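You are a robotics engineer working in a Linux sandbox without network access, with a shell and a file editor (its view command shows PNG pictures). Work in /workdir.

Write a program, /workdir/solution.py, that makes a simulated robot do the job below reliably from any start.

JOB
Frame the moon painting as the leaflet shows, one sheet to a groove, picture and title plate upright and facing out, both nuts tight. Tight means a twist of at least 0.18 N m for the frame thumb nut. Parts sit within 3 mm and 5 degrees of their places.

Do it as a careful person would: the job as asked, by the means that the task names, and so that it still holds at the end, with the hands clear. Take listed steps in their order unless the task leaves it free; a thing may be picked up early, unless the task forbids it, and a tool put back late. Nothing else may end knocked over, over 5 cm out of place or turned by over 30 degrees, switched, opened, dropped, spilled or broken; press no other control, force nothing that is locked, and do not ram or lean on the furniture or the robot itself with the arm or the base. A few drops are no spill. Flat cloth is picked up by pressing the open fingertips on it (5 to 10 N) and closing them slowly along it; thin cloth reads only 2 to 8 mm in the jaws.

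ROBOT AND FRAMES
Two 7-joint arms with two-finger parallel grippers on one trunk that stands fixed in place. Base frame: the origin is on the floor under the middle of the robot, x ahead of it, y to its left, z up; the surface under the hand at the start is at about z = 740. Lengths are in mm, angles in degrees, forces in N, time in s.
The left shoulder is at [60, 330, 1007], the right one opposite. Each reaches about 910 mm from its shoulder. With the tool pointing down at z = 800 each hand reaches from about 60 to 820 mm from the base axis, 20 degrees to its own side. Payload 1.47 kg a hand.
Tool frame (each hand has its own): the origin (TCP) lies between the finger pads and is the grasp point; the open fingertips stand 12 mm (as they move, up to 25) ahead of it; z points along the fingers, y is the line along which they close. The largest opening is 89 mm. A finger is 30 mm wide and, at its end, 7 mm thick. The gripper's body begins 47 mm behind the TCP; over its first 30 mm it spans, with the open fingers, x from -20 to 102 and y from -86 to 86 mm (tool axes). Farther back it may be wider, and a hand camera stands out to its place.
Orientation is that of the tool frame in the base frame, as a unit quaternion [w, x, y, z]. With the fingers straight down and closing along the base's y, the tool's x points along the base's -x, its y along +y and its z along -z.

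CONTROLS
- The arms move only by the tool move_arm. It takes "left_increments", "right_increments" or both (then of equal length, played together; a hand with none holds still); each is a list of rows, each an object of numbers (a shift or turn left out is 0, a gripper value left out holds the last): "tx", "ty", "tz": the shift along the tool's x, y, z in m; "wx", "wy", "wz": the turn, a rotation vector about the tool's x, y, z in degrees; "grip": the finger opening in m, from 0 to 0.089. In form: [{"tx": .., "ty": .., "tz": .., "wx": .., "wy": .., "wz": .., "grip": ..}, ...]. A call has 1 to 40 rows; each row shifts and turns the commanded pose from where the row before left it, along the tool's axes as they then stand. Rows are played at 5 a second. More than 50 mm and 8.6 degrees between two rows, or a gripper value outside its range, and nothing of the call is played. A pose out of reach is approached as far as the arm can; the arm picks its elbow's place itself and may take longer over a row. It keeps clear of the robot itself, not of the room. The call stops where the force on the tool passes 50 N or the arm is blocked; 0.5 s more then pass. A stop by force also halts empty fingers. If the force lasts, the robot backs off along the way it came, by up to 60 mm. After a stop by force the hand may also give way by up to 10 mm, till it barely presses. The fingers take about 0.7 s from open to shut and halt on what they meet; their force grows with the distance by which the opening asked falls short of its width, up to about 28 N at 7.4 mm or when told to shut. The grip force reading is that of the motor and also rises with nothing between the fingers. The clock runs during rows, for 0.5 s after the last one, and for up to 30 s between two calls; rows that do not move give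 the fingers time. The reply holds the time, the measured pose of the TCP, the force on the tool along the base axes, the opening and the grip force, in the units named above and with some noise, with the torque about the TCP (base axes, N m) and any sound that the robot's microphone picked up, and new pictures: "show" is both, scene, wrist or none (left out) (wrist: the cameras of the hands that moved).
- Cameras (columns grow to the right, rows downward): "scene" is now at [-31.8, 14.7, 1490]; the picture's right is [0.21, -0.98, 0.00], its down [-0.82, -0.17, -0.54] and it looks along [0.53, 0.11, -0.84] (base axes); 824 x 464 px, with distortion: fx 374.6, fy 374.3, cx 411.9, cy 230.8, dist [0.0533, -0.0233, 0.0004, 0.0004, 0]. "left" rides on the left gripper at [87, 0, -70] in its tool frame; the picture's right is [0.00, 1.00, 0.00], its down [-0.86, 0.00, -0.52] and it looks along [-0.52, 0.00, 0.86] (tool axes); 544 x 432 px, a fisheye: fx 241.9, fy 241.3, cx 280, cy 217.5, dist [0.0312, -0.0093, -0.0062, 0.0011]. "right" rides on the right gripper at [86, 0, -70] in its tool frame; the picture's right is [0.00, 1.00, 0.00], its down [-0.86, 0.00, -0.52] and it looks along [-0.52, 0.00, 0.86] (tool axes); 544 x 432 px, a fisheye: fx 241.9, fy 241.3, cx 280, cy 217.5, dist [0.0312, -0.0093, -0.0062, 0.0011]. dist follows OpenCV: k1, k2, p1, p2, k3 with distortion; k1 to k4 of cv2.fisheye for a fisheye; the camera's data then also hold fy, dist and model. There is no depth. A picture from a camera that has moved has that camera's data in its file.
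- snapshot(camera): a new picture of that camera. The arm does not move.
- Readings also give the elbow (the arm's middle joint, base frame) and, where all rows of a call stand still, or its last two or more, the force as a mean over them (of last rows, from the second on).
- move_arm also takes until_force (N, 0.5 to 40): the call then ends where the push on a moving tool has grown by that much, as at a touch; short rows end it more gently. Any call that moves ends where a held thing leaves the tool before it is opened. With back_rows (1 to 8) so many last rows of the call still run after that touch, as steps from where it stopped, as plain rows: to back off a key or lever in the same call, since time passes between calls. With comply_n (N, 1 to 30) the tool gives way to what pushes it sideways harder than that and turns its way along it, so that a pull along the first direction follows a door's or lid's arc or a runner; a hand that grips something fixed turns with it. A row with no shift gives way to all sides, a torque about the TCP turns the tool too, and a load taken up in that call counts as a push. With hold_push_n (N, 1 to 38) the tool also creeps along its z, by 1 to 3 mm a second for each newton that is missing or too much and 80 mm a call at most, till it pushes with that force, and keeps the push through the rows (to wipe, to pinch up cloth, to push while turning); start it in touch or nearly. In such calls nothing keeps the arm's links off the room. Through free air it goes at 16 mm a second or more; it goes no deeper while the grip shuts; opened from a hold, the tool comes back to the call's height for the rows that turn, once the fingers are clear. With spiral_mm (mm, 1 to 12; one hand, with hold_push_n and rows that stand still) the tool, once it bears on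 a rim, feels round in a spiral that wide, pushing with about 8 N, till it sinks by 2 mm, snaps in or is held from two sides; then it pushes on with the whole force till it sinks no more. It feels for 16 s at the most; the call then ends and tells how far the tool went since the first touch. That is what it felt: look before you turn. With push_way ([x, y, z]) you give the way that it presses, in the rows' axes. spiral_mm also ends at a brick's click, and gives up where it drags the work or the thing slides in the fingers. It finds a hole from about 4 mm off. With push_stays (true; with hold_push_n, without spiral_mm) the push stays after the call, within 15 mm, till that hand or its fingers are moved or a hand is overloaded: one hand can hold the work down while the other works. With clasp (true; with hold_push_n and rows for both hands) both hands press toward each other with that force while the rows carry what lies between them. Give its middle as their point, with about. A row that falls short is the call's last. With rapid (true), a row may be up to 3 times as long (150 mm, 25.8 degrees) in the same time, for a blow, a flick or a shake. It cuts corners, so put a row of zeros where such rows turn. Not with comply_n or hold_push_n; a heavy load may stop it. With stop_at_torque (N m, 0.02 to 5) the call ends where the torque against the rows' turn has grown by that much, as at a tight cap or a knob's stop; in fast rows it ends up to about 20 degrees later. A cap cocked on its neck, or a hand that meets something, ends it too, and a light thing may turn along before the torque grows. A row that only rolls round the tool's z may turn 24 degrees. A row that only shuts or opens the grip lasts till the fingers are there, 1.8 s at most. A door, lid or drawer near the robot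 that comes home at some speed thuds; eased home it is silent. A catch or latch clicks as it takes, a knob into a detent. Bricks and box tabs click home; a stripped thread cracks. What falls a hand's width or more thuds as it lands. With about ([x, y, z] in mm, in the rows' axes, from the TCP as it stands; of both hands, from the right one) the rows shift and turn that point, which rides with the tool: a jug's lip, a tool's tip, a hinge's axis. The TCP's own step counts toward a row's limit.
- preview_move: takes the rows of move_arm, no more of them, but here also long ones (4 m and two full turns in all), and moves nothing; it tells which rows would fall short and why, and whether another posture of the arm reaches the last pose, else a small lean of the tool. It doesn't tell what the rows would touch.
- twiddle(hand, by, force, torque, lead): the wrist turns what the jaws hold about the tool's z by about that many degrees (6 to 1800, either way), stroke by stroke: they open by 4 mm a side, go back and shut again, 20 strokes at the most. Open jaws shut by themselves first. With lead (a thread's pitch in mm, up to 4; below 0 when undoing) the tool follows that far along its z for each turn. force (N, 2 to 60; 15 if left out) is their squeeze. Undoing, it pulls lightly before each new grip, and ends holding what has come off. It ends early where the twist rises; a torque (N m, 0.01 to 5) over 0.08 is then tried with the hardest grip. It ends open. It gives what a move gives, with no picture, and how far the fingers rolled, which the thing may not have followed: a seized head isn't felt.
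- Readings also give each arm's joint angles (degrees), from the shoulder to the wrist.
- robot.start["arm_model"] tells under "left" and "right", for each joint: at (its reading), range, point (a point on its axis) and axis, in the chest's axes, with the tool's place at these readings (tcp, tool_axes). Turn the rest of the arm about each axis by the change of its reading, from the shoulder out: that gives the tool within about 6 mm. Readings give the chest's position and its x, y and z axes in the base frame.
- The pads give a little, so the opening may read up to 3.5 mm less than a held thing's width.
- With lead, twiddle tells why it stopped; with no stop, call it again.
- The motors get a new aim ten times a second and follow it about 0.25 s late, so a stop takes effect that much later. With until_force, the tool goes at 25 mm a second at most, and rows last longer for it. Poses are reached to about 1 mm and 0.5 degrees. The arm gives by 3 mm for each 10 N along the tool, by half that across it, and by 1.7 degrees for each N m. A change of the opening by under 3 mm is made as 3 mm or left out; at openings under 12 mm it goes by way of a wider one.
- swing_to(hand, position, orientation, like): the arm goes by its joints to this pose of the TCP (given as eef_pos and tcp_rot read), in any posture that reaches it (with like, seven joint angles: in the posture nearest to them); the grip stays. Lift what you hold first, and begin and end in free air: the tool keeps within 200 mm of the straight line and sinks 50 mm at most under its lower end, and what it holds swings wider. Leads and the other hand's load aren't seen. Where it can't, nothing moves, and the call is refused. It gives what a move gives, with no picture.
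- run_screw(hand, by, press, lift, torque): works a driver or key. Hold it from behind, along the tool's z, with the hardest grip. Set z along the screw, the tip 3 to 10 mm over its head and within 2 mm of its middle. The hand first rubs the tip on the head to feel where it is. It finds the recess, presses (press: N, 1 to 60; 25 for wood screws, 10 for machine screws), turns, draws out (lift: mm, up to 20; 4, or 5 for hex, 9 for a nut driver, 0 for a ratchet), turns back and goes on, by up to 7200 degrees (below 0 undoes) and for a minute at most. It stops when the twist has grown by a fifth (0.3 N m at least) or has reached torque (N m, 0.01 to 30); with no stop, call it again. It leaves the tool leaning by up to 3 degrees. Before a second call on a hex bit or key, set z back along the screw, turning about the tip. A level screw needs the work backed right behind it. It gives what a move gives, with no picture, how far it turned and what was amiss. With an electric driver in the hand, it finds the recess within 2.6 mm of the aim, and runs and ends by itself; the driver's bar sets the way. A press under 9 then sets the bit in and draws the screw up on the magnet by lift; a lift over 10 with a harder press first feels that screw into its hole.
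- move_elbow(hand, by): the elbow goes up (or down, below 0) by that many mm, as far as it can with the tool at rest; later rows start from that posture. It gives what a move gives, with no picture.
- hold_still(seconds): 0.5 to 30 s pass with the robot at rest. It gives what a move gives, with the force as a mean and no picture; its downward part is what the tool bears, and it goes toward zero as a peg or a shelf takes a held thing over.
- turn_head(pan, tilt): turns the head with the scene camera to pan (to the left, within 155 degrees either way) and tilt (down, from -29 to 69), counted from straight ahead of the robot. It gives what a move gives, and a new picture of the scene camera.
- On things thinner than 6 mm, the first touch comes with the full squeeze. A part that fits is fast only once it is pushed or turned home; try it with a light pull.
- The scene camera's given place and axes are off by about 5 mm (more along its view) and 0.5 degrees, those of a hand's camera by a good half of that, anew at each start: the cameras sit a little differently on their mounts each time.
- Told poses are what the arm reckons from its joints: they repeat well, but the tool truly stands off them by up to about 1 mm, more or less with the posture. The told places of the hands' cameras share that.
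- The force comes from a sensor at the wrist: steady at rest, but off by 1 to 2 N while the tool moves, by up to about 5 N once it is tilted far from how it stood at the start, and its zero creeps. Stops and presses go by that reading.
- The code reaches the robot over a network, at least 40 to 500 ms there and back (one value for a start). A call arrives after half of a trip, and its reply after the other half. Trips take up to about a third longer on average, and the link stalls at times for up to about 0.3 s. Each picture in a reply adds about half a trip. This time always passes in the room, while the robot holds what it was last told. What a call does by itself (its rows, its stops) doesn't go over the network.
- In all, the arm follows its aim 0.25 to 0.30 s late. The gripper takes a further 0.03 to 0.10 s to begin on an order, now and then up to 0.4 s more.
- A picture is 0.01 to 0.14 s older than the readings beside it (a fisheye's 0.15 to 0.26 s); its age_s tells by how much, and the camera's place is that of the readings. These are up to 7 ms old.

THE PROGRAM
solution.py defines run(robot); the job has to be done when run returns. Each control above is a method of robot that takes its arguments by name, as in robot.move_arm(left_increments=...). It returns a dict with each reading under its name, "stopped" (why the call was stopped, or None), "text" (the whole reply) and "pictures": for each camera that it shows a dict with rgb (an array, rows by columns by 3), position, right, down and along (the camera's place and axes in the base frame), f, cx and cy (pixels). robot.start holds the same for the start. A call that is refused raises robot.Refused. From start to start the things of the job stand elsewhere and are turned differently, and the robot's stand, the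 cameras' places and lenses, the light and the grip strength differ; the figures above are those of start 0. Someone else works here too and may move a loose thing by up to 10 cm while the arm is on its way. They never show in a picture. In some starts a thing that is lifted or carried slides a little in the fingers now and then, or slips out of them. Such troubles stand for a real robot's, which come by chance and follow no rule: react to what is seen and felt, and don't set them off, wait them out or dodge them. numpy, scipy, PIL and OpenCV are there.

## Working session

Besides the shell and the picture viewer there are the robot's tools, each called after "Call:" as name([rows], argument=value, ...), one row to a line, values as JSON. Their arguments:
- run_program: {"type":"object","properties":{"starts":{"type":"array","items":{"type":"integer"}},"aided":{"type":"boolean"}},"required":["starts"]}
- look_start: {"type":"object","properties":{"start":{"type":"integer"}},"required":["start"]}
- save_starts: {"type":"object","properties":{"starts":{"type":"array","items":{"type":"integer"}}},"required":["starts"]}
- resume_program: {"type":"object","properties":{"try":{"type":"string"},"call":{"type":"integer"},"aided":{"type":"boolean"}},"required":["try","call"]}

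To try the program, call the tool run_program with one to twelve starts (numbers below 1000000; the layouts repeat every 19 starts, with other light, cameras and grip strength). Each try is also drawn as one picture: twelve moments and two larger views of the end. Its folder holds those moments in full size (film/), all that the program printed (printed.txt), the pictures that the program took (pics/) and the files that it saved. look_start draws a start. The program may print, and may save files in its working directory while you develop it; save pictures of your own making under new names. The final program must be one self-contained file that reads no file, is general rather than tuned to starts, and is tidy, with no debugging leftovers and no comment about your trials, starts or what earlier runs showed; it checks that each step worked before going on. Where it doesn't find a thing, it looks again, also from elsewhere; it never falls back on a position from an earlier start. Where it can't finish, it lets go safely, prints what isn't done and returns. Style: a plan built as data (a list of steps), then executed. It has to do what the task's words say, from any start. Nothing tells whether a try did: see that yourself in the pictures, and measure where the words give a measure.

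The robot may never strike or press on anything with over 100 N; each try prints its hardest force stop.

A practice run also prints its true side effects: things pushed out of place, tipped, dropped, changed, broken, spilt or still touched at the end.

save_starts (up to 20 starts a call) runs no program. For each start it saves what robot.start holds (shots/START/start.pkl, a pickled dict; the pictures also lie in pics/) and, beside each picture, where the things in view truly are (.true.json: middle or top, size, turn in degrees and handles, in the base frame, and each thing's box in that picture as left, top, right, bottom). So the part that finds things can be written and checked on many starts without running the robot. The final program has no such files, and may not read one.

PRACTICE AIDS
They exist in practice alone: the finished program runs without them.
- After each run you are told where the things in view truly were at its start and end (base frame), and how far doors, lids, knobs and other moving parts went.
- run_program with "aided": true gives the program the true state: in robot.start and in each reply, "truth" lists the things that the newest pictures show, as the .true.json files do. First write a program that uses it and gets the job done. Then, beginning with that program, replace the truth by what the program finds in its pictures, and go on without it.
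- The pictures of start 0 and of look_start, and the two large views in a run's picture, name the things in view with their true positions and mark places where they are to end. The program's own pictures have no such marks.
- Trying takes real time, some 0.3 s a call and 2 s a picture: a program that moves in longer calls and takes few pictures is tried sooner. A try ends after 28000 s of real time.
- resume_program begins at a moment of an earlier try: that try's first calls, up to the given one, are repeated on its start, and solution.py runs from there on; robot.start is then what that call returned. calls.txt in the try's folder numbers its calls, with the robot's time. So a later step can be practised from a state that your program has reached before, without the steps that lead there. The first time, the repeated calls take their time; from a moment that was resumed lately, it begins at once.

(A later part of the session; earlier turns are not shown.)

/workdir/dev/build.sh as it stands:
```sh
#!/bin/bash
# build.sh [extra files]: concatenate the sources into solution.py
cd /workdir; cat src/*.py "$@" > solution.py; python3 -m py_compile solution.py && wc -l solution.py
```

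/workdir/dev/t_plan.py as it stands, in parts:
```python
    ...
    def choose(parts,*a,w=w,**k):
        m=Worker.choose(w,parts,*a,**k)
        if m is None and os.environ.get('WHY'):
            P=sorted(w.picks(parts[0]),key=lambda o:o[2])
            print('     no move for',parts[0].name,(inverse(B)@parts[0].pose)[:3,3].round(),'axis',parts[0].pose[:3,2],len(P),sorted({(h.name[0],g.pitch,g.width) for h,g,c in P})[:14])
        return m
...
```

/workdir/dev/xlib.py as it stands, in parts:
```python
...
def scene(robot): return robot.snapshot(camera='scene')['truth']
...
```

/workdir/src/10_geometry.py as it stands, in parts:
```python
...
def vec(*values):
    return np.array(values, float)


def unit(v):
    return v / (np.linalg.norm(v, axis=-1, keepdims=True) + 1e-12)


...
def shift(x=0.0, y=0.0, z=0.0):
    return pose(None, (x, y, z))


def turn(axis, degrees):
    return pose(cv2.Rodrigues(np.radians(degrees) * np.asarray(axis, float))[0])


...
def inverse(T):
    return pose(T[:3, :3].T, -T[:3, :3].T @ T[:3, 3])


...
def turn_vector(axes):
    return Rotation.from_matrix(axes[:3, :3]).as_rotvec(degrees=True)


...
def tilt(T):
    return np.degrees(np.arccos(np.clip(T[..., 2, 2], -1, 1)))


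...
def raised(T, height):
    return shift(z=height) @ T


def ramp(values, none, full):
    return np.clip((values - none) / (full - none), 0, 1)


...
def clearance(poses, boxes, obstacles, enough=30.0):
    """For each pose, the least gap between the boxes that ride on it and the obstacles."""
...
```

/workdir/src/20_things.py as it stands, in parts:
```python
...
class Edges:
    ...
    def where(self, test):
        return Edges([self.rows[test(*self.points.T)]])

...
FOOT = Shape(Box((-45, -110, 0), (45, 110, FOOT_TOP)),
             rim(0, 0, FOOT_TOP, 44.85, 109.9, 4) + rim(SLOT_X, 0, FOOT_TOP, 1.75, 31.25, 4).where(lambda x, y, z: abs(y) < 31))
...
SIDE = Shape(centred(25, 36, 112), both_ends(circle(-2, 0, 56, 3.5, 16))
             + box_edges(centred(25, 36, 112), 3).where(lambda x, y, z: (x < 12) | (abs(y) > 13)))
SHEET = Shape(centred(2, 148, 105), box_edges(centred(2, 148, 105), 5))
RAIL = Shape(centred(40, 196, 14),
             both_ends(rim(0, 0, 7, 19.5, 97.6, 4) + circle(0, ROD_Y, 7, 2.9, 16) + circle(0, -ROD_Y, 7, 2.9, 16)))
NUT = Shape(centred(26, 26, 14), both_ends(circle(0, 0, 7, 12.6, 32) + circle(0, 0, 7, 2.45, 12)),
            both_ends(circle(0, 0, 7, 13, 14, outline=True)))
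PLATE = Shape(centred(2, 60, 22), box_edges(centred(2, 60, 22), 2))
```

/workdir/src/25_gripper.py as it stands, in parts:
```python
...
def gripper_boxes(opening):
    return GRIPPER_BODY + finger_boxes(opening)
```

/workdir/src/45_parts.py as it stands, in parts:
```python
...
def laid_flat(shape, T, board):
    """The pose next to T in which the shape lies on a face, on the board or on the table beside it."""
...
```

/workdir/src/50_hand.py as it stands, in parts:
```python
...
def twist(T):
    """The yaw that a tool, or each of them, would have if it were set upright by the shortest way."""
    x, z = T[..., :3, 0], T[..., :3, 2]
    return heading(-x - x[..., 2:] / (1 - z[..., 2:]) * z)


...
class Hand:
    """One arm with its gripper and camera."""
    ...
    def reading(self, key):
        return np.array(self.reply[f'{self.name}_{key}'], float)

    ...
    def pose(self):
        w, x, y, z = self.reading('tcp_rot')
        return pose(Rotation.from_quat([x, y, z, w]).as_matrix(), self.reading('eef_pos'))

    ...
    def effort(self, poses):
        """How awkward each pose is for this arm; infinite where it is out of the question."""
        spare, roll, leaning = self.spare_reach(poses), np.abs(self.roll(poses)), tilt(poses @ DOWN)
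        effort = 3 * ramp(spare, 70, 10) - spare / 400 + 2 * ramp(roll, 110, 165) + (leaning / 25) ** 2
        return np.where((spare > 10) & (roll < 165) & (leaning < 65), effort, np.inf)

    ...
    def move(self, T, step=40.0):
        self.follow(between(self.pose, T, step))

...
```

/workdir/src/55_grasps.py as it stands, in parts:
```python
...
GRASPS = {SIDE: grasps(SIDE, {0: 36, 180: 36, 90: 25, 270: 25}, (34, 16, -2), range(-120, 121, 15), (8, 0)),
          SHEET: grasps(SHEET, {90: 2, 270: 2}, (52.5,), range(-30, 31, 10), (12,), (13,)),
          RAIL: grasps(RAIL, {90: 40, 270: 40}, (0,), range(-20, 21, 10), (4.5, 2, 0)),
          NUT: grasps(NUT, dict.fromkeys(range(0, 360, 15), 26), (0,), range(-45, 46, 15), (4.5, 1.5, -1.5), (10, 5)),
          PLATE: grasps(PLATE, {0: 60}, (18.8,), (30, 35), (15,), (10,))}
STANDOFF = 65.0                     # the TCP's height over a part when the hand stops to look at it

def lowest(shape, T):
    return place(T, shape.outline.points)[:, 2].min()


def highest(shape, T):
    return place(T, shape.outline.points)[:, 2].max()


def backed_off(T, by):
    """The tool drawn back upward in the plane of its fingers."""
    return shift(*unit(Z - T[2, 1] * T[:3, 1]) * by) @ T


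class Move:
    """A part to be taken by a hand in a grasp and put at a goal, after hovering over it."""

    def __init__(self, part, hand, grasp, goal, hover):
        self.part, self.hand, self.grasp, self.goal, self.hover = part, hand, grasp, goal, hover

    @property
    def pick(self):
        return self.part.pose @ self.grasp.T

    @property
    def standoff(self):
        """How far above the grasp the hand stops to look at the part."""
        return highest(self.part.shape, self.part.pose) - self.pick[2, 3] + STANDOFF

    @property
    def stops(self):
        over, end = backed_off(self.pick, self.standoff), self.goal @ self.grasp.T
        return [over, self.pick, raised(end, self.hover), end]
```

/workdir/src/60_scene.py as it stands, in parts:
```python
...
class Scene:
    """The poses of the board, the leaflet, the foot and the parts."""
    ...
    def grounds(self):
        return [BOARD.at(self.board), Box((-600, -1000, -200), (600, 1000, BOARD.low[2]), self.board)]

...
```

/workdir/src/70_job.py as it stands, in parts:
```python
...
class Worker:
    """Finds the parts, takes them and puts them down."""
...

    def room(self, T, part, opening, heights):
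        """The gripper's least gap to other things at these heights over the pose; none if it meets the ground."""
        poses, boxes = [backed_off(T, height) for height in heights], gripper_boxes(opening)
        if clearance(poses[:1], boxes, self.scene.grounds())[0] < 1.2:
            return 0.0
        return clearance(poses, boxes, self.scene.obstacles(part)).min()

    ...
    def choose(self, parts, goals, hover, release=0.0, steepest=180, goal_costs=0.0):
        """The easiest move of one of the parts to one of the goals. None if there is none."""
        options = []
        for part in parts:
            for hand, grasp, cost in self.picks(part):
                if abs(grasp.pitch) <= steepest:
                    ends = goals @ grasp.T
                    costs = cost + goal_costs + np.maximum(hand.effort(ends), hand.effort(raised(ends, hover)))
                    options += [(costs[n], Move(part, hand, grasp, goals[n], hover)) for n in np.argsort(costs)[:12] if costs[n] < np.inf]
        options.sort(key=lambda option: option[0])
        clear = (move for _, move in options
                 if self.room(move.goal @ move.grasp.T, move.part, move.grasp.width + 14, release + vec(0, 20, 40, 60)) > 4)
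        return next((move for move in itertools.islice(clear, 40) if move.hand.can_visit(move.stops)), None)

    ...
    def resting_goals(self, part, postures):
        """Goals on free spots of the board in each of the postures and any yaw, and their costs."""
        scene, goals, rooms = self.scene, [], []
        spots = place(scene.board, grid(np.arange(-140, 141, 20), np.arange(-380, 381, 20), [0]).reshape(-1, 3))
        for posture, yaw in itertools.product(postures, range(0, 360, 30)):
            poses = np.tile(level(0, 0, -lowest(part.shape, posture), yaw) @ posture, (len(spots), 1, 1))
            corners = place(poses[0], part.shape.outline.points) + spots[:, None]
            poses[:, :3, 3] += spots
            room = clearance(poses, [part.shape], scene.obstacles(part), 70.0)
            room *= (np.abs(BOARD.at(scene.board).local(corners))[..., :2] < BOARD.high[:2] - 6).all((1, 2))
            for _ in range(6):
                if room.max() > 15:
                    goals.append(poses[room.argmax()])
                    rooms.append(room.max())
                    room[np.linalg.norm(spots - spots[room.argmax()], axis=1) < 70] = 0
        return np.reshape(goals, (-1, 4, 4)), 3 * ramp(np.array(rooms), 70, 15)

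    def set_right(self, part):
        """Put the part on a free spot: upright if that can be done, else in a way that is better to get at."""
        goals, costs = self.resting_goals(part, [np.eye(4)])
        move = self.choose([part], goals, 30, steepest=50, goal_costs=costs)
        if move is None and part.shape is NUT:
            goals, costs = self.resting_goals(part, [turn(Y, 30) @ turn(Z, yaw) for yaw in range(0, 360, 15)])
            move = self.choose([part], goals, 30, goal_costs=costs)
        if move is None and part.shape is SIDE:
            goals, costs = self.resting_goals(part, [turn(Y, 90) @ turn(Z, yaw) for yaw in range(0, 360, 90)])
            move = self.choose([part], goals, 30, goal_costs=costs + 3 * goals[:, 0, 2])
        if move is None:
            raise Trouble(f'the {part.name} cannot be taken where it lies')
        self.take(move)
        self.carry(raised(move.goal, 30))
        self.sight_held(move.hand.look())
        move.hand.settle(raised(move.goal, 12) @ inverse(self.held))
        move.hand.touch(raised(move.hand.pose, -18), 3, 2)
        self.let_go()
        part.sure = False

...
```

```bash
cd /workdir && python3 - <<'E'
s=open('src/50_hand.py').read()
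s=s.replace("(1 - z[..., 2:]) * z","(1.000001 - z[..., 2:]) * z")
s=s.replace("2 * ramp(roll, 110, 165)","3 * ramp(roll, 110, 175)").replace("(roll < 165)","(roll < 175)")
open('src/50_hand.py','w').write(s)
s=open('src/55_grasps.py').read()
a=s.index('def lowest');b=s.index('class Move')
s=s[:a]+'''def lowest(shape, T):
    return (T[..., 2, :3] @ shape.outline.points.T).min(-1) + T[..., 2, 3]


def highest(shape, T):
    return (T[..., 2, :3] @ shape.outline.points.T).max(-1) + T[..., 2, 3]


def backed_off(T, by):
    """The tool, or each of them, drawn back upward in the plane of its fingers."""
    T = T.copy()
    T[..., :3, 3] += unit(Z - T[..., 2:3, 1] * T[..., :3, 1]) * np.asarray(by)[..., None]
    return T


'''+s[b:]
open('src/55_grasps.py','w').write(s)
s=open('src/70_job.py').read()
a=s.index('    def room(');b=s.index('        options.sort')
s=s[:a]+'''    def room(self, tools, part, opening, heights):
        """For each pose, the gripper's least gap to other things up to a height over it; none if it meets the ground."""
        boxes, obstacles = gripper_boxes(opening), self.scene.obstacles(part)
        room = 30.0 * (clearance(tools, boxes, self.scene.grounds(), 2.0) > 1.2)
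        for share in np.linspace(0, 1, 6):
            if (still := room > 0).any():
                room[still] = np.minimum(room[still], clearance(backed_off(tools, share * heights)[still], boxes, obstacles, 15.0))
        return room

    def pick_costs(self, part, poses, grasp):
        """For each hand, what it costs to grip the part so at each of these poses; infinite where it cannot."""
        tools = poses @ grasp.T
        standoffs = highest(part.shape, poses) + STANDOFF - tools[:, 2, 3]
        costs = np.array([np.maximum(hand.effort(tools), hand.effort(backed_off(tools, standoffs))) for hand in self.hands])
        if (within := costs.min(0) < np.inf).any():
            room = self.room(tools[within], part, grasp.opening, standoffs[within])
            costs[:, within] += np.where(room > 3, 4 * ramp(room, 12, 3), np.inf)
        return costs + grasp.cost + 3 * np.abs(tools[:, 2, 1])

    def choose(self, parts, goals, hover, release=0.0, steepest=180, goal_costs=0.0):
        """The easiest move of one of the parts to one of the goals. None if there is none."""
        options = []
        for part, grasp in ((part, grasp) for part in parts for grasp in GRASPS[part.shape] if abs(grasp.pitch) <= steepest):
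            for hand, cost in zip(self.hands, self.pick_costs(part, part.pose[None], grasp)[:, 0]):
                if cost < np.inf:
                    ends = goals @ grasp.T
                    costs = cost + goal_costs + np.maximum(hand.effort(ends), hand.effort(raised(ends, hover)))
                    options += [(costs[n], Move(part, hand, grasp, goals[n], hover)) for n in np.argsort(costs)[:12] if costs[n] < np.inf]
'''+s[b:]
s=s.replace("if self.room(move.goal @ move.grasp.T, move.part, move.grasp.width + 14, release + vec(0, 20, 40, 60)) > 4)","if self.room(raised(move.goal @ move.grasp.T, release)[None], move.part, move.grasp.width + 14, 60) > 4)")
s=s.replace("np.arange(-140, 141, 20), np.arange(-380, 381, 20)","np.arange(-130, 131, 20), np.arange(-370, 371, 20)").replace("BOARD.high[:2] - 6","BOARD.high[:2] - 8")
s=s.replace('''        return np.reshape(goals, (-1, 4, 4)), 3 * ramp(np.array(rooms), 70, 15)
''','''        goals = np.reshape(goals, (-1, 4, 4))
        rested = np.array([laid_flat(part.shape, T, scene.board) for T in goals]).reshape(-1, 4, 4)
        onward = [self.pick_costs(part, rested, grasp).min(0) for grasp in GRASPS[part.shape] if abs(grasp.pitch) <= 45 and grasp.cost < 2.3]
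        return goals, 2 * ramp(np.array(rooms), 70, 15) + np.min(onward, axis=0)
''')
s=s.replace("goal_costs=costs + 3 * goals[:, 0, 2])","goal_costs=costs)")
s=s.replace("[turn(Y, 30) @ turn(Z, yaw) for yaw in range(0, 360, 15)]","[turn(Y, 30) @ turn(Z, yaw) for yaw in range(0, 360, 45)]")
open('src/70_job.py','w').write(s)
s=open('dev/t_plan.py').read()
s=s.replace("os.environ.get('WHY')","0")
open('dev/t_plan.py','w').write(s)
E
cd dev;  export OMP_NUM_THREADS=1 WHY=2; (python3 t_plan.py 19 26 27 21 >/tmp/a 2>&1 & python3 t_plan.py 25 35 24 > /tmp/b 2>&1; wait); cat /tmp/a /tmp/b | cut -c1-250
```

```text
19 0 missing [] unsure ['side', 'side'] 6s
   left side      left  pitch  45 w 25 op 49 cost 2.2 tilt  4->45 spare  73 roll -153->  23 
   right set      right pitch  45 w 36 op 60 cost 1.4 tilt  0->45 spare 115 roll -157->-104 [-130. -370.   56.]
26 7 missing [] unsure ['side'] 7s
   right set      left  pitch -75 w 25 op 49 cost 2.9 tilt 38->15 spare 137 roll    4-> -33 [-130. -330.   18.]
   right set      right pitch  45 w 25 op 49 cost 1.5 tilt 45->45 spare 317 roll  -59-> -86 [-130. -370.   56.]
   pane           left  pitch -10 w  2 op 28 cost 0.0 tilt 10->10 spare  90 roll  -51-> -77 
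27 8 missing [] unsure ['side'] 7s
   right set      left  pitch -105 w 36 op 60 cost 0.0 tilt 24->15 spare 155 roll   23-> -93 [-130.  210.   12.]
   right side     left  pitch  30 w 36 op 60 cost 0.7 tilt 60->30 spare 278 roll   95-> 124 
21 2 missing [] unsure ['side'] 7s
   left side      left  pitch   0 w 36 op 60 cost 0.7 tilt  0-> 0 spare 131 roll   11-> 111 
   right set      right pitch  45 w 36 op 60 cost 1.4 tilt  1->45 spare  60 roll -152->-107 [-130. -370.   56.]
   right nut      left  pitch  15 w 26 op 46 cost 0.7 tilt 15->15 spare 169 roll  102->  97 
25 6 missing [] unsure ['nut'] 7s
   right side     left  pitch   0 w 25 op 49 cost 1.5 tilt  0-> 0 spare 113 roll  -59->  29 
   pane           left  pitch -10 w  2 op 28 cost 0.0 tilt 10->10 spare  55 roll  -47-> -70 
   right set      left  pitch  45 w 26 op 46 cost 1.4 tilt  6->15 spare  62 roll -159->-104 [-130.   90.   13.]
      27s
35 16 missing [] unsure ['side', 'nut'] 9s
   right set      right pitch -105 w 25 op 49 cost 3.6 tilt 15->15 spare  75 roll   29-> 112 [-130. -330.   18.]
   right set      right pitch -45 w 25 op 49 cost 1.5 tilt 45->45 spare 405 roll  102-> -17 [-130. -370.   56.]
   painting       left  pitch -10 w  2 op 28 cost 0.0 tilt 10->10 spare 101 roll  -37-> -65 
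   pane           right pitch -10 w  2 op 28 cost 0.0 tilt 10->10 spare  74 roll  -73-> -46 
   right nut      left  pitch  15 w 26 op 46 cost 1.4 tilt  8->15 spare 157 roll   13-> 108 
24 5 missing [] unsure ['nut'] 8s
   right nut      left  pitch  30 w 26 op 46 cost 0.7 tilt 46->30 spare 215 roll   54->-110 
```

```bash
cd /workdir && sed -i 's/(leaning < 65)/(leaning < 53)/' src/50_hand.py && cat > dev/x_log.py <<'E'


import pickle, sys, time, traceback
np.set_printoptions(precision=1,suppress=True,linewidth=200)
LOG=open('log.txt','w');PICS=[];REC=[];CALLS=[0];W=[];T0=time.time()
def log(*a): print('[%d]'%CALLS[0],*a,file=LOG,flush=True)
_print=print
def say(*a): _print(*a); _print('[%d] SAY'%CALLS[0],*a,file=LOG,flush=True)
def print(*a,**k):
    if k: _print(*a,**k)
    else: say(*a)
_call=Hand.call
def call(self,control,**k):
    try: return _call(self,control,**k)
    finally:
        CALLS[0]+=1;r=self.reply;rows=k.get(self.name+'_increments',[])
        if r.get('stopped') or r.get('sound') or control!='move_arm' or 'until_force' in k or 'hold_push_n' in k or 'stop_at_torque' in k or np.linalg.norm(self.reading('contact_force'))>5 or self.reading('elbow')[2]<1000 or any('grip' in q for q in rows):
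            log('  t%.0f'%r['t'],self.name[0],control,len(rows),[q for q in k if 'increments' not in q and q!='hand'],'p',self.pose[:3,3],'F',self.reading('contact_force'),'T',self.reading('wrist_torque').round(2).tolist(),'op',self.opening,'elb %.0f'%self.reading('elbow')[2],(r.get('stopped') or '')[:110],r.get('sound') or '')
Hand.call=call
_look=Hand.look
def look(self):
    v=_look(self);v.n=len(PICS);v.truth=self.reply.get('truth') or [];v.hand=self.name
    PICS.append(dict(hand=self.name,picture=v.picture,opening=v.opening,truth=v.truth,told=self.mount.told,error=self.mount.error.copy(),why=sys._getframe(1).f_code.co_name,t=self.reply['t']));return v
Hand.look=look
SHAPES={'SIDE':SIDE,'RAIL':RAIL,'NUT':NUT,'SHEET':SHEET,'PLATE':PLATE,'FOOT':FOOT}
_locate=locate
def locate(edges,T,views,blockers,spread,reaches=(8,5,3,2,2),pivot=None):
    R,fit=_locate(edges,T,views,blockers,spread,reaches,pivot);who=sys._getframe(1).f_code.co_name
    if who!='pin_down' and views:
        name=next((n for n,s in SHAPES.items() if s.edges is edges),'other');d=inverse(T)@R;e=''
        C=R@shift(z=77) if name=='FOOT' else R
        ts=[t for t in getattr(views[0],'truth',[]) if np.linalg.norm(C[:3,3]-t['centre'])<25 and 'board' not in t['name'][8:] or t['name']=='backing board' and np.linalg.norm(C[:3,3]-t['centre'])<25]
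        if ts:
            t=min(ts,key=lambda t:np.linalg.norm(C[:3,3]-t['centre']));e='err %s tilt %.1f/%d'%(C[:3,3]-t['centre'],min(tilt(R),180-tilt(R)),t['tilt'])
        log(who,name,'v',[v.n for v in views if hasattr(v,'n')][:3],'sup %.2f n %d'%(fit.support,fit.count),'d',(R-T)[:3,3],turn_vector(d),e)
        REC.append(dict(who=who,name=name,rows=edges.rows if name=='other' else None,T=T,R=R,views=[getattr(v,'n',-1) for v in views],blockers=[(b.low,b.high,b.T) for b in blockers],spread=spread,reaches=reaches,pivot=pivot,support=fit.support))
    return R,fit
_take=Worker.take
def take(self,m):
    log('TAKE',m.part.name,m.hand.name,'pitch',m.grasp.pitch,'w',m.grasp.width,'cost %.1f'%m.grasp.cost,'at',(inverse(self.scene.board)@m.part.pose)[:3,3],'tilt %.0f'%tilt(m.part.pose),'to',(inverse(self.scene.board)@m.goal)[:3,3],'cpu %.0f'%time.process_time());return _take(self,m)
Worker.take=take
_fl=Scene.find_loose
def find_loose(self,views):
    r=_fl(self,views);log('FOUND',[(p.name,(inverse(self.board)@p.pose)[:3,3].round().tolist(),round(float(tilt(p.pose))),bool(p.sure)) for p in self.parts if p.seat is None and p.shape not in(SHEET,PLATE)],'missing',r);return r
Scene.find_loose=find_loose
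_init=Worker.__init__
def init(self,robot): _init(self,robot);W.append(self)
Worker.__init__=init
_run=run
def run(robot):
    try: _run(robot)
    except Exception: _print(traceback.format_exc()[-700:]);log(traceback.format_exc())
    sc=W[0].scene
    for p in PICS:
        p['picture']=dict(p['picture']);p['picture']['rgb']=cv2.imencode('.png',np.ascontiguousarray(p['picture']['rgb']))[1]
    pickle.dump(dict(pics=PICS,rec=REC,errors={h.name:h.mount.error for h in W[0].hands},board=sc and sc.board,foot=sc and sc.foot,leaflet=sc and sc.leaflet),open('rec.pkl','wb'))
    log('END real %.0f cpu %.0f pics %d'%(time.time()-T0,time.process_time(),len(PICS)))
E
dev/build.sh dev/x_log.py
```

```text
1550 solution.py
```

Call:
run_program(starts=[3], aided=true)

```text
start 3: the program ran to its end; ended at 380 s after 188 calls; force stops 0; side effects: frame backing is still touched; picture: runs/023_start3/film.png
truly, at the start (base frame, mm): frame foot middle [471.0, 204.0, 829.0], turned -90.0 degrees; grooved frame side middle [579.0, 298.0, 808.0], turned -168.0 degrees; grooved frame side middle [441.0, 25.0, 808.0], turned 64.0 degrees; backing board middle [501.0, 494.0, 808.0], turned -90.0 degrees; moon painting middle [396.0, -85.0, 808.0], turned -90.0 degrees; window mount middle [401.0, 495.0, 808.0], turned -90.0 degrees; acrylic pane middle [501.0, -86.0, 808.0], turned -90.0 degrees; frame top rail middle [356.0, 205.0, 759.0], turned -90.0 degrees; title plate middle [325.0, 15.0, 767.0], turned -90.0 degrees; frame thumb nut middle [384.0, 350.0, 759.0], turned -100.0 degrees; frame thumb nut middle [290.0, 97.0, 759.0], turned -7.0 degrees; picture frame board middle [441.0, 204.0, 757.0], turned -90.0 degrees; picture frame leaflet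 middle [762.0, 257.0, 873.0], turned -88.0 degrees
truly, at the end (base frame, mm): frame foot middle [472.0, 201.0, 829.0], turned -90.0 degrees; grooved frame side middle [480.0, 282.0, 824.0], turned -90.0 degrees; grooved frame side middle [479.0, 120.0, 824.0], turned 89.0 degrees; backing board middle [271.0, 578.0, 1037.0], turned 130.0 degrees; moon painting middle [395.0, -85.0, 808.0], turned -90.0 degrees; window mount middle [400.0, 495.0, 808.0], turned -90.0 degrees; acrylic pane middle [503.0, -86.0, 808.0], turned -90.0 degrees; frame top rail middle [356.0, 205.0, 759.0], turned -90.0 degrees; title plate middle [325.0, 15.0, 767.0], turned -90.0 degrees; frame thumb nut middle [384.0, 350.0, 759.0], turned -100.0 degrees; frame thumb nut middle [290.0, 97.0, 759.0], turned -7.0 degrees
Stopped: the backing board does not go in. Not done: backing board, painting, mount, pane, top rail, left nut, left nut tight, right nut, right nut tight, title plate.
```

```bash
cd /workdir && ls && ls src dev runs && wc -l src/* && cat runs/023_start3/log.txt | cut -c1-220 | tail -150
```

```text
__pycache__
dev
lay.py
pics
runs
shots
solution.py
src
start0
dev:
build.sh
cal1.pkl
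cal1.py
cal2.py
dv.py
e1.py
e2.py
e3.py
e4.py
fing.py
geo.py
lib0.py
mont.py
t_board.py
t_cal.py
t_cal2.py
t_col.py
t_leaf.py
t_maps.py
t_model.py
t_parts.py
t_plan.py
t_search.py
x_log.py
x_noise.py
x_phys.py
x_phys2.py
x_phys3.py
x_survey.py
xlib.py

runs:
002_start1
003_start1
004_start1
005_start1
006_start1
007_start0
007_start11
007_start5
008_start3
009_start3
010_start3
011_start3
012_start3
013_start3
014_start3
015_start3
016_start3
017_start3
018_start3
019_start3
020_start3
021_start19
021_start20
022_start21
022_start23
022_start24
022_start25
022_start26
022_start27
022_start30
022_start33
022_start34
022_start35
023_start3

src:
00_head.py
10_geometry.py
20_things.py
25_gripper.py
30_vision.py
35_board.py
40_search.py
45_parts.py
50_hand.py
55_grasps.py
60_scene.py
70_job.py
80_steps.py
90_plan.py
    9 src/00_head.py
  158 src/10_geometry.py
  115 src/20_things.py
   31 src/25_gripper.py
  153 src/30_vision.py
   53 src/35_board.py
  104 src/40_search.py
   66 src/45_parts.py
  202 src/50_hand.py
   69 src/55_grasps.py
  123 src/60_scene.py
  268 src/70_job.py
  112 src/80_steps.py
   30 src/90_plan.py
 1493 total
[27] in_stand SHEET v [2, 0, 1] sup 0.87 n 525 d [-3.   0.7 -0.1] [-0.  -3.5  0. ] err [ 0.3 -0.2 -0.3] tilt 3.5/3
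[27] in_stand SHEET v [8, 6, 9] sup 0.56 n 550 d [0.6 0.2 0. ] [-0.   0.6 -0.2] err [ 0.1 -1.  -0.1] tilt 0.6/3
[27] in_stand SHEET v [2, 0, 3] sup 0.75 n 543 d [ 0.7  0.9 -0.1] [-0.   0.3  0.3] err [-1.1 -0.4 -0.3] tilt 0.3/3
[27] in_stand SHEET v [6, 7, 9] sup 0.51 n 515 d [2.6 0.5 0.3] [-0.   2.9  0.1] err [ 2.1 -0.4  0.1] tilt 2.9/3
[27] in_stand PLATE v [8, 6, 9] sup 0.71 n 438 d [ 1.4  1.  -0.1] [-0.   5.7  0. ] err [ 2.6  0.2 -0.8] tilt 5.7/0
[27] FOUND [('rail', [-85.0, 17.0, 7.0], 0, True), ('side', [1.0, -179.0, 56.0], 0, True), ('side', [137.0, 95.0, 56.0], 0, True), ('nut', [-59.0, 146.0, 7.0], 0, True), ('nut', [-151.0, -108.0, 7.0], 0, True)] missing [
[27] TAKE side left pitch 0 w 36 cost 0.0 at [137.   95.2  56. ] tilt 0 to [37.9 82.4 72. ] cpu 16
[28]   t97 l move_arm 2 [] p [ 280.   569.8 1096.6] F [ 0.4 -0.1  0.2] T [0.01, 0.06, -0.01] op 60.0 elb 1280  
[31]   t110 l move_arm 2 [] p [580.7 298.1 928.4] F [ 0.  -0.2  0.2] T [0.03, 0.01, 0.0] op 60.0 elb 1220  
[32] sight SIDE v [12] sup 0.90 n 122 d [-1.4 -0.2 -0. ] [0.  0.  0.2] err [-0.4 -0.4 -0.7] tilt 0.1/0
[39]   t120 l move_arm 12 ['until_force'] p [578.7 296.9 858.7] F [ 0.6 -0.1  0. ] T [0.01, 0.09, 0.0] op 60.0 elb 1203  
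[40] sight SIDE v [13] sup 0.92 n 122 d [-0.2  0.1  0.3] [ 0.  0. -1.] err [-0.5 -0.3 -0.4] tilt 0.1/0
[41]   t122 l move_arm 2 [] p [578.7 297.1 859. ] F [0.6 0.2 0.1] T [0.0, 0.1, 0.01] op 36.0 elb 1203  
[43] sight_held SIDE v [14] sup 0.70 n 103 d [-0.5  0.5  0.7] [-0.1  0.3  0. ] err [ 0.1 -0.6 -0.5] tilt 0.5/1
[45] sight_held SIDE v [15] sup 0.75 n 103 d [-0.   0.2  0.2] [-0.1 -0.   0. ] err [ 0.5 -1.2 -0.4] tilt 0.1/1
[45] sight_foot FOOT v [15] sup 0.98 n 102 d [-0.4 -0.3 -0.1] [-0.  0.  0.] err [ 0.8 -0.4 -0.7] tilt 0.0/0
[52] sight_held SIDE v [16] sup 0.82 n 103 d [-0.  0.  0.] [-0.1  0.   0. ] err [ 1.  -0.6  0.2] tilt 0.0/1
[52] sight_foot FOOT v [16] sup 1.00 n 102 d [-0.3 -0.3 -0.1] [-0.   0.  -0.1] err [ 0.5 -0.7 -0.7] tilt 0.0/0
[59] sight_held SIDE v [17] sup 0.86 n 103 d [-0.  -0.  -0.1] [-0.1  0.   0. ] err [ 0.  -0.8  0.3] tilt 0.1/1
[59] sight_foot FOOT v [17] sup 1.00 n 102 d [-0.  -0.2 -0.1] [-0.   0.   0.1] err [ 0.5 -1.  -0.7] tilt 0.0/0
[66] sight_held SIDE v [18] sup 0.86 n 103 d [-0.  -0.1 -0.1] [-0.   0.1  0. ] err [ 0.9 -0.7  0.5] tilt 0.1/1
[66] sight_foot FOOT v [18] sup 1.00 n 103 d [ 0.  0. -0.] [-0.   0.  -0.1] err [ 0.6 -0.9 -0.7] tilt 0.0/0
[73]   t165 l move_arm 40 ['until_force'] p [480.7 285.4 902.9] F [-1.5 -0.3  0.3] T [0.05, -0.01, 0.01] op 36.0 elb 1155  
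[74]   t168 l move_arm 10 ['until_force'] p [480.5 285.3 874.9] F [-0.9 -0.3  0.4] T [0.03, 0.01, 0.01] op 36.0 elb 1149 stopped in row 10 (left hand): the force on the tool changed by as much as was asked; the commanded
[75]   t170 l move_arm 2 [] p [480.5 285.3 874.9] F [ 0.4 -0.1  0.3] T [0.01, 0.07, 0.01] op 49.6 elb 1149  
[76] TAKE side left pitch 0 w 36 cost 0.0 at [   1.1 -178.7   56.2] tilt 0 to [ 37.1 -82.   72. ] cpu 17
[78]   t181 l move_arm 2 [] p [442.5  25.3 929. ] F [ 0.1 -0.4  0.3] T [0.05, 0.02, 0.01] op 59.7 elb 1268  
[79] sight SIDE v [19] sup 0.90 n 122 d [-0.5  1.4 -0. ] [-0.  0. -1.] err [ 0.9  1.2 -0.5] tilt 0.1/0
[86]   t191 l move_arm 12 ['until_force'] p [442.2  25.7 857.9] F [0.3 0.7 0.4] T [-0.11, 0.04, 0.0] op 59.7 elb 1252  
[87] sight SIDE v [20] sup 0.92 n 122 d [0.2 0.3 0. ] [-0.   0.  -0.3] err [ 1.   1.5 -0.5] tilt 0.1/0
[88]   t193 l move_arm 2 [] p [441.9  25.9 857.7] F [0.1 0.2 0.2] T [-0.05, 0.0, 0.0] op 36.0 elb 1252  
[90] sight_held SIDE v [21] sup 0.89 n 121 d [0.2 0.1 0.5] [ 0.1  0.4 -0. ] err [ 1.3  0.9 -0.9] tilt 0.5/0
[92] sight_held SIDE v [22] sup 0.84 n 103 d [-0.   0.2 -0.2] [ 0.   0.2 -0. ] err [ 0.3  1.  -1. ] tilt 0.6/1
[92] sight_foot FOOT v [22] sup 1.00 n 93 d [0.7 1.2 0. ] [-0.   0.  -0.2] err [ 0.3  0.2 -0.6] tilt 0.0/0
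[95] sight_held SIDE v [23] sup 0.87 n 110 d [-0.   0.  -0.1] [ 0.1  0.  -0. ] err [ 0.6  1.7 -1.1] tilt 0.2/1
[95] sight_foot FOOT v [23] sup 1.00 n 101 d [ 0.2  1.  -0.1] [-0. -0. -0.] err [ 0.5  1.2 -0.8] tilt 0.0/0
[102] sight_held SIDE v [24] sup 0.86 n 103 d [ 0.   0.1 -0.1] [-0.  0. -0.] err [ 0.4  1.7 -1.3] tilt 0.1/1
[102] sight_foot FOOT v [24] sup 0.98 n 100 d [-0.2 -0.6 -0.2] [ 0. -0.  0.] err [ 0.3  0.6 -0.9] tilt 0.0/0
[103]   t213 l move_arm 40 ['until_force'] p [479.3 121.8 999.8] F [-0.1 -0.1  0.8] T [0.04, 0.01, 0.0] op 36.0 elb 1277 stopped in row 8 (left hand): the force on the tool changed by as much as was asked; the commanded 
[104]   t224 l move_arm 3 ['hold_push_n', 'spiral_mm', 'push_way'] p [478.4 122.7 920.1] F [-0.1  0.  -0.7] T [0.0, -0.02, 0.01] op 36.0 elb 1272  
[105]   t228 l move_arm 17 ['until_force'] p [478.9 123.2 873.5] F [-0.5 -0.3  0.2] T [0.03, 0.02, -0.01] op 36.0 elb 1265 stopped in row 17 (left hand): the force on the tool changed by as much as was asked; the command
[106]   t229 l move_arm 2 [] p [478.9 123.2 873.5] F [-0.2 -0.3 -0.2] T [0.04, -0.03, 0.0] op 49.6 elb 1265  
[107] TAKE backing board left pitch 0 w 2 cost 0.0 at [ 57.  290.7  56.4] tilt 4 to [47.7  1.3 74.3] cpu 17
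[109]   t240 l move_arm 2 [] p [494.5 494.  924.6] F [-0.2 -0.2  0.3] T [0.02, -0.04, 0.01] op 27.5 elb 1215  
[110] in_stand SHEET v [25] sup 0.96 n 80 d [-0.7 -0.5 -0. ] [ 0.  -0.7  0. ] err [ 0.6 -0.7 -0.3] tilt 4.2/4
[117]   t249 l move_arm 7 ['until_force'] p [504.3 493.6 872.6] F [-0.1 -0.1 -0.3] T [0.0, -0.03, 0.01] op 27.5 elb 1196  
[118] in_stand SHEET v [26] sup 0.94 n 79 d [-0.2  0.4 -0. ] [-0.  -0.2 -0.1] err [ 0.4 -0.3 -0.3] tilt 4.4/4
[119]   t251 l move_arm 2 [] p [504.5 493.6 872.9] F [-0.1 -0.1 -0.3] T [-0.01, -0.02, 0.01] op 2.3 elb 1196  
[121] sight_held SHEET v [27] sup 0.94 n 90 d [-0.5  1.   0.1] [0.3 0.1 0.1] err [ 0.1  0.8 -0.9] tilt 0.1/0
[123] sight_held SHEET v [28] sup 0.84 n 90 d [0.  0.6 0.1] [ 0.2 -0.  -0. ] err [ 0.5  1.5 -0.6] tilt 0.3/0
[123] sight_foot FOOT v [28] sup 1.00 n 171 d [-0.4 -0.7  0.2] [-0.  0.  0.] err [ 0.9 -0.1 -0.5] tilt 0.0/0
[130] sight_held SHEET v [29] sup 0.79 n 91 d [0.1 0.4 0.1] [ 0.2 -0.  -0. ] err [ 0.6  1.7 -0.3] tilt 0.4/0
[130] sight_foot FOOT v [29] sup 1.00 n 171 d [-0.3 -0.5 -0.1] [ 0. -0.  0.] err [ 0.7 -0.5 -0.8] tilt 0.0/0
[137] sight_held SHEET v [30] sup 0.79 n 90 d [-0.   0.   0.1] [ 0.  0. -0.] err [ 0.5  1.8 -0.4] tilt 0.3/1
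[137] sight_foot FOOT v [30] sup 1.00 n 171 d [ 0.1 -0.  -0.1] [ 0.  0. -0.] err [ 0.8 -0.5 -0.8] tilt 0.0/0
[144] sight_held SHEET v [31] sup 0.82 n 90 d [-0.   0.2  0.1] [ 0.1  0.  -0. ] err [ 0.3  1.5 -0.1] tilt 0.3/1
[144] sight_foot FOOT v [31] sup 1.00 n 171 d [0.1 0.  0.2] [-0.  0. -0.] err [ 0.8 -0.5 -0.5] tilt 0.0/0
[151]   t288 l move_arm 34 ['until_force'] p [489.9 201.7 996.3] F [ 0.3 -0.1  0.9] T [-0.01, 0.05, 0.01] op 2.3 elb 1163 stopped in row 6 (left hand): the force on the tool changed by as much as was asked; the commanded
[152]   t299 l move_arm 3 ['hold_push_n', 'spiral_mm', 'push_way'] p [487.5 203.1 990.3] F [ 0.1 -0.3 -0.2] T [-0.02, 0.02, 0.01] op 2.3 elb 1167 stopped in row 3 (left hand): it sank and bears again, or is held from two
[153]   t300 l move_arm 29 ['until_force'] p [487.6 203.4 990.3] F [ 0.3 -0.2  0.4] T [0.0, 0.05, 0.01] op 2.3 elb 1167 stopped in row 3 (left hand): the force on the tool changed by as much as was asked; the commanded p
[154]   t317 l move_arm 3 ['hold_push_n', 'spiral_mm', 'push_way'] p [486.7 203.7 985.2] F [0.4 1.9 5.2] T [-0.22, 0.0, 0.02] op 2.3 elb 1170  
[155]   t319 l move_arm 27 ['until_force'] p [486.5 202.3 984.6] F [ 0.3  0.  -0.5] T [0.01, 0.04, 0.02] op 2.3 elb 1170 stopped in row 3 (left hand): the force on the tool changed by as much as was asked; the commanded 
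[156]   t336 l move_arm 3 ['hold_push_n', 'spiral_mm', 'push_way'] p [485.6 202.9 980.8] F [0.9 0.5 5.3] T [-0.27, -0.05, 0.08] op 2.3 elb 1174  
[157]   t337 l move_arm 26 ['until_force'] p [485.2 203.2 979.6] F [ 0.   0.2 -0.3] T [-0.02, 0.0, 0.02] op 2.3 elb 1173 stopped in row 3 (left hand): the force on the tool changed by as much as was asked; the commanded 
[158]   t355 l move_arm 3 ['hold_push_n', 'spiral_mm', 'push_way'] p [482.9 205.2 974.4] F [-2.1  1.7  6.5] T [-0.36, 0.11, -0.12] op 2.3 elb 1176  
[159]   t356 l move_arm 23 ['until_force'] p [483.  204.7 973. ] F [-0.1 -0.1 -0.1] T [-0.01, 0.04, 0.0] op 2.3 elb 1176 stopped in row 3 (left hand): the force on the tool changed by as much as was asked; the commanded 
[160]   t373 l move_arm 3 ['hold_push_n', 'spiral_mm', 'push_way'] p [476.6 204.8 968. ] F [-0.1  2.2  6. ] T [-0.25, -0.07, 0.03] op 2.3 elb 1181  
[160] SAY Stopped: the backing board does not go in. Not done: backing board, painting, mount, pane, top rail, left nut, left nut tight, right nut, right nut tight, title plate.
[161] END real 545 cpu 18 pics 32
```

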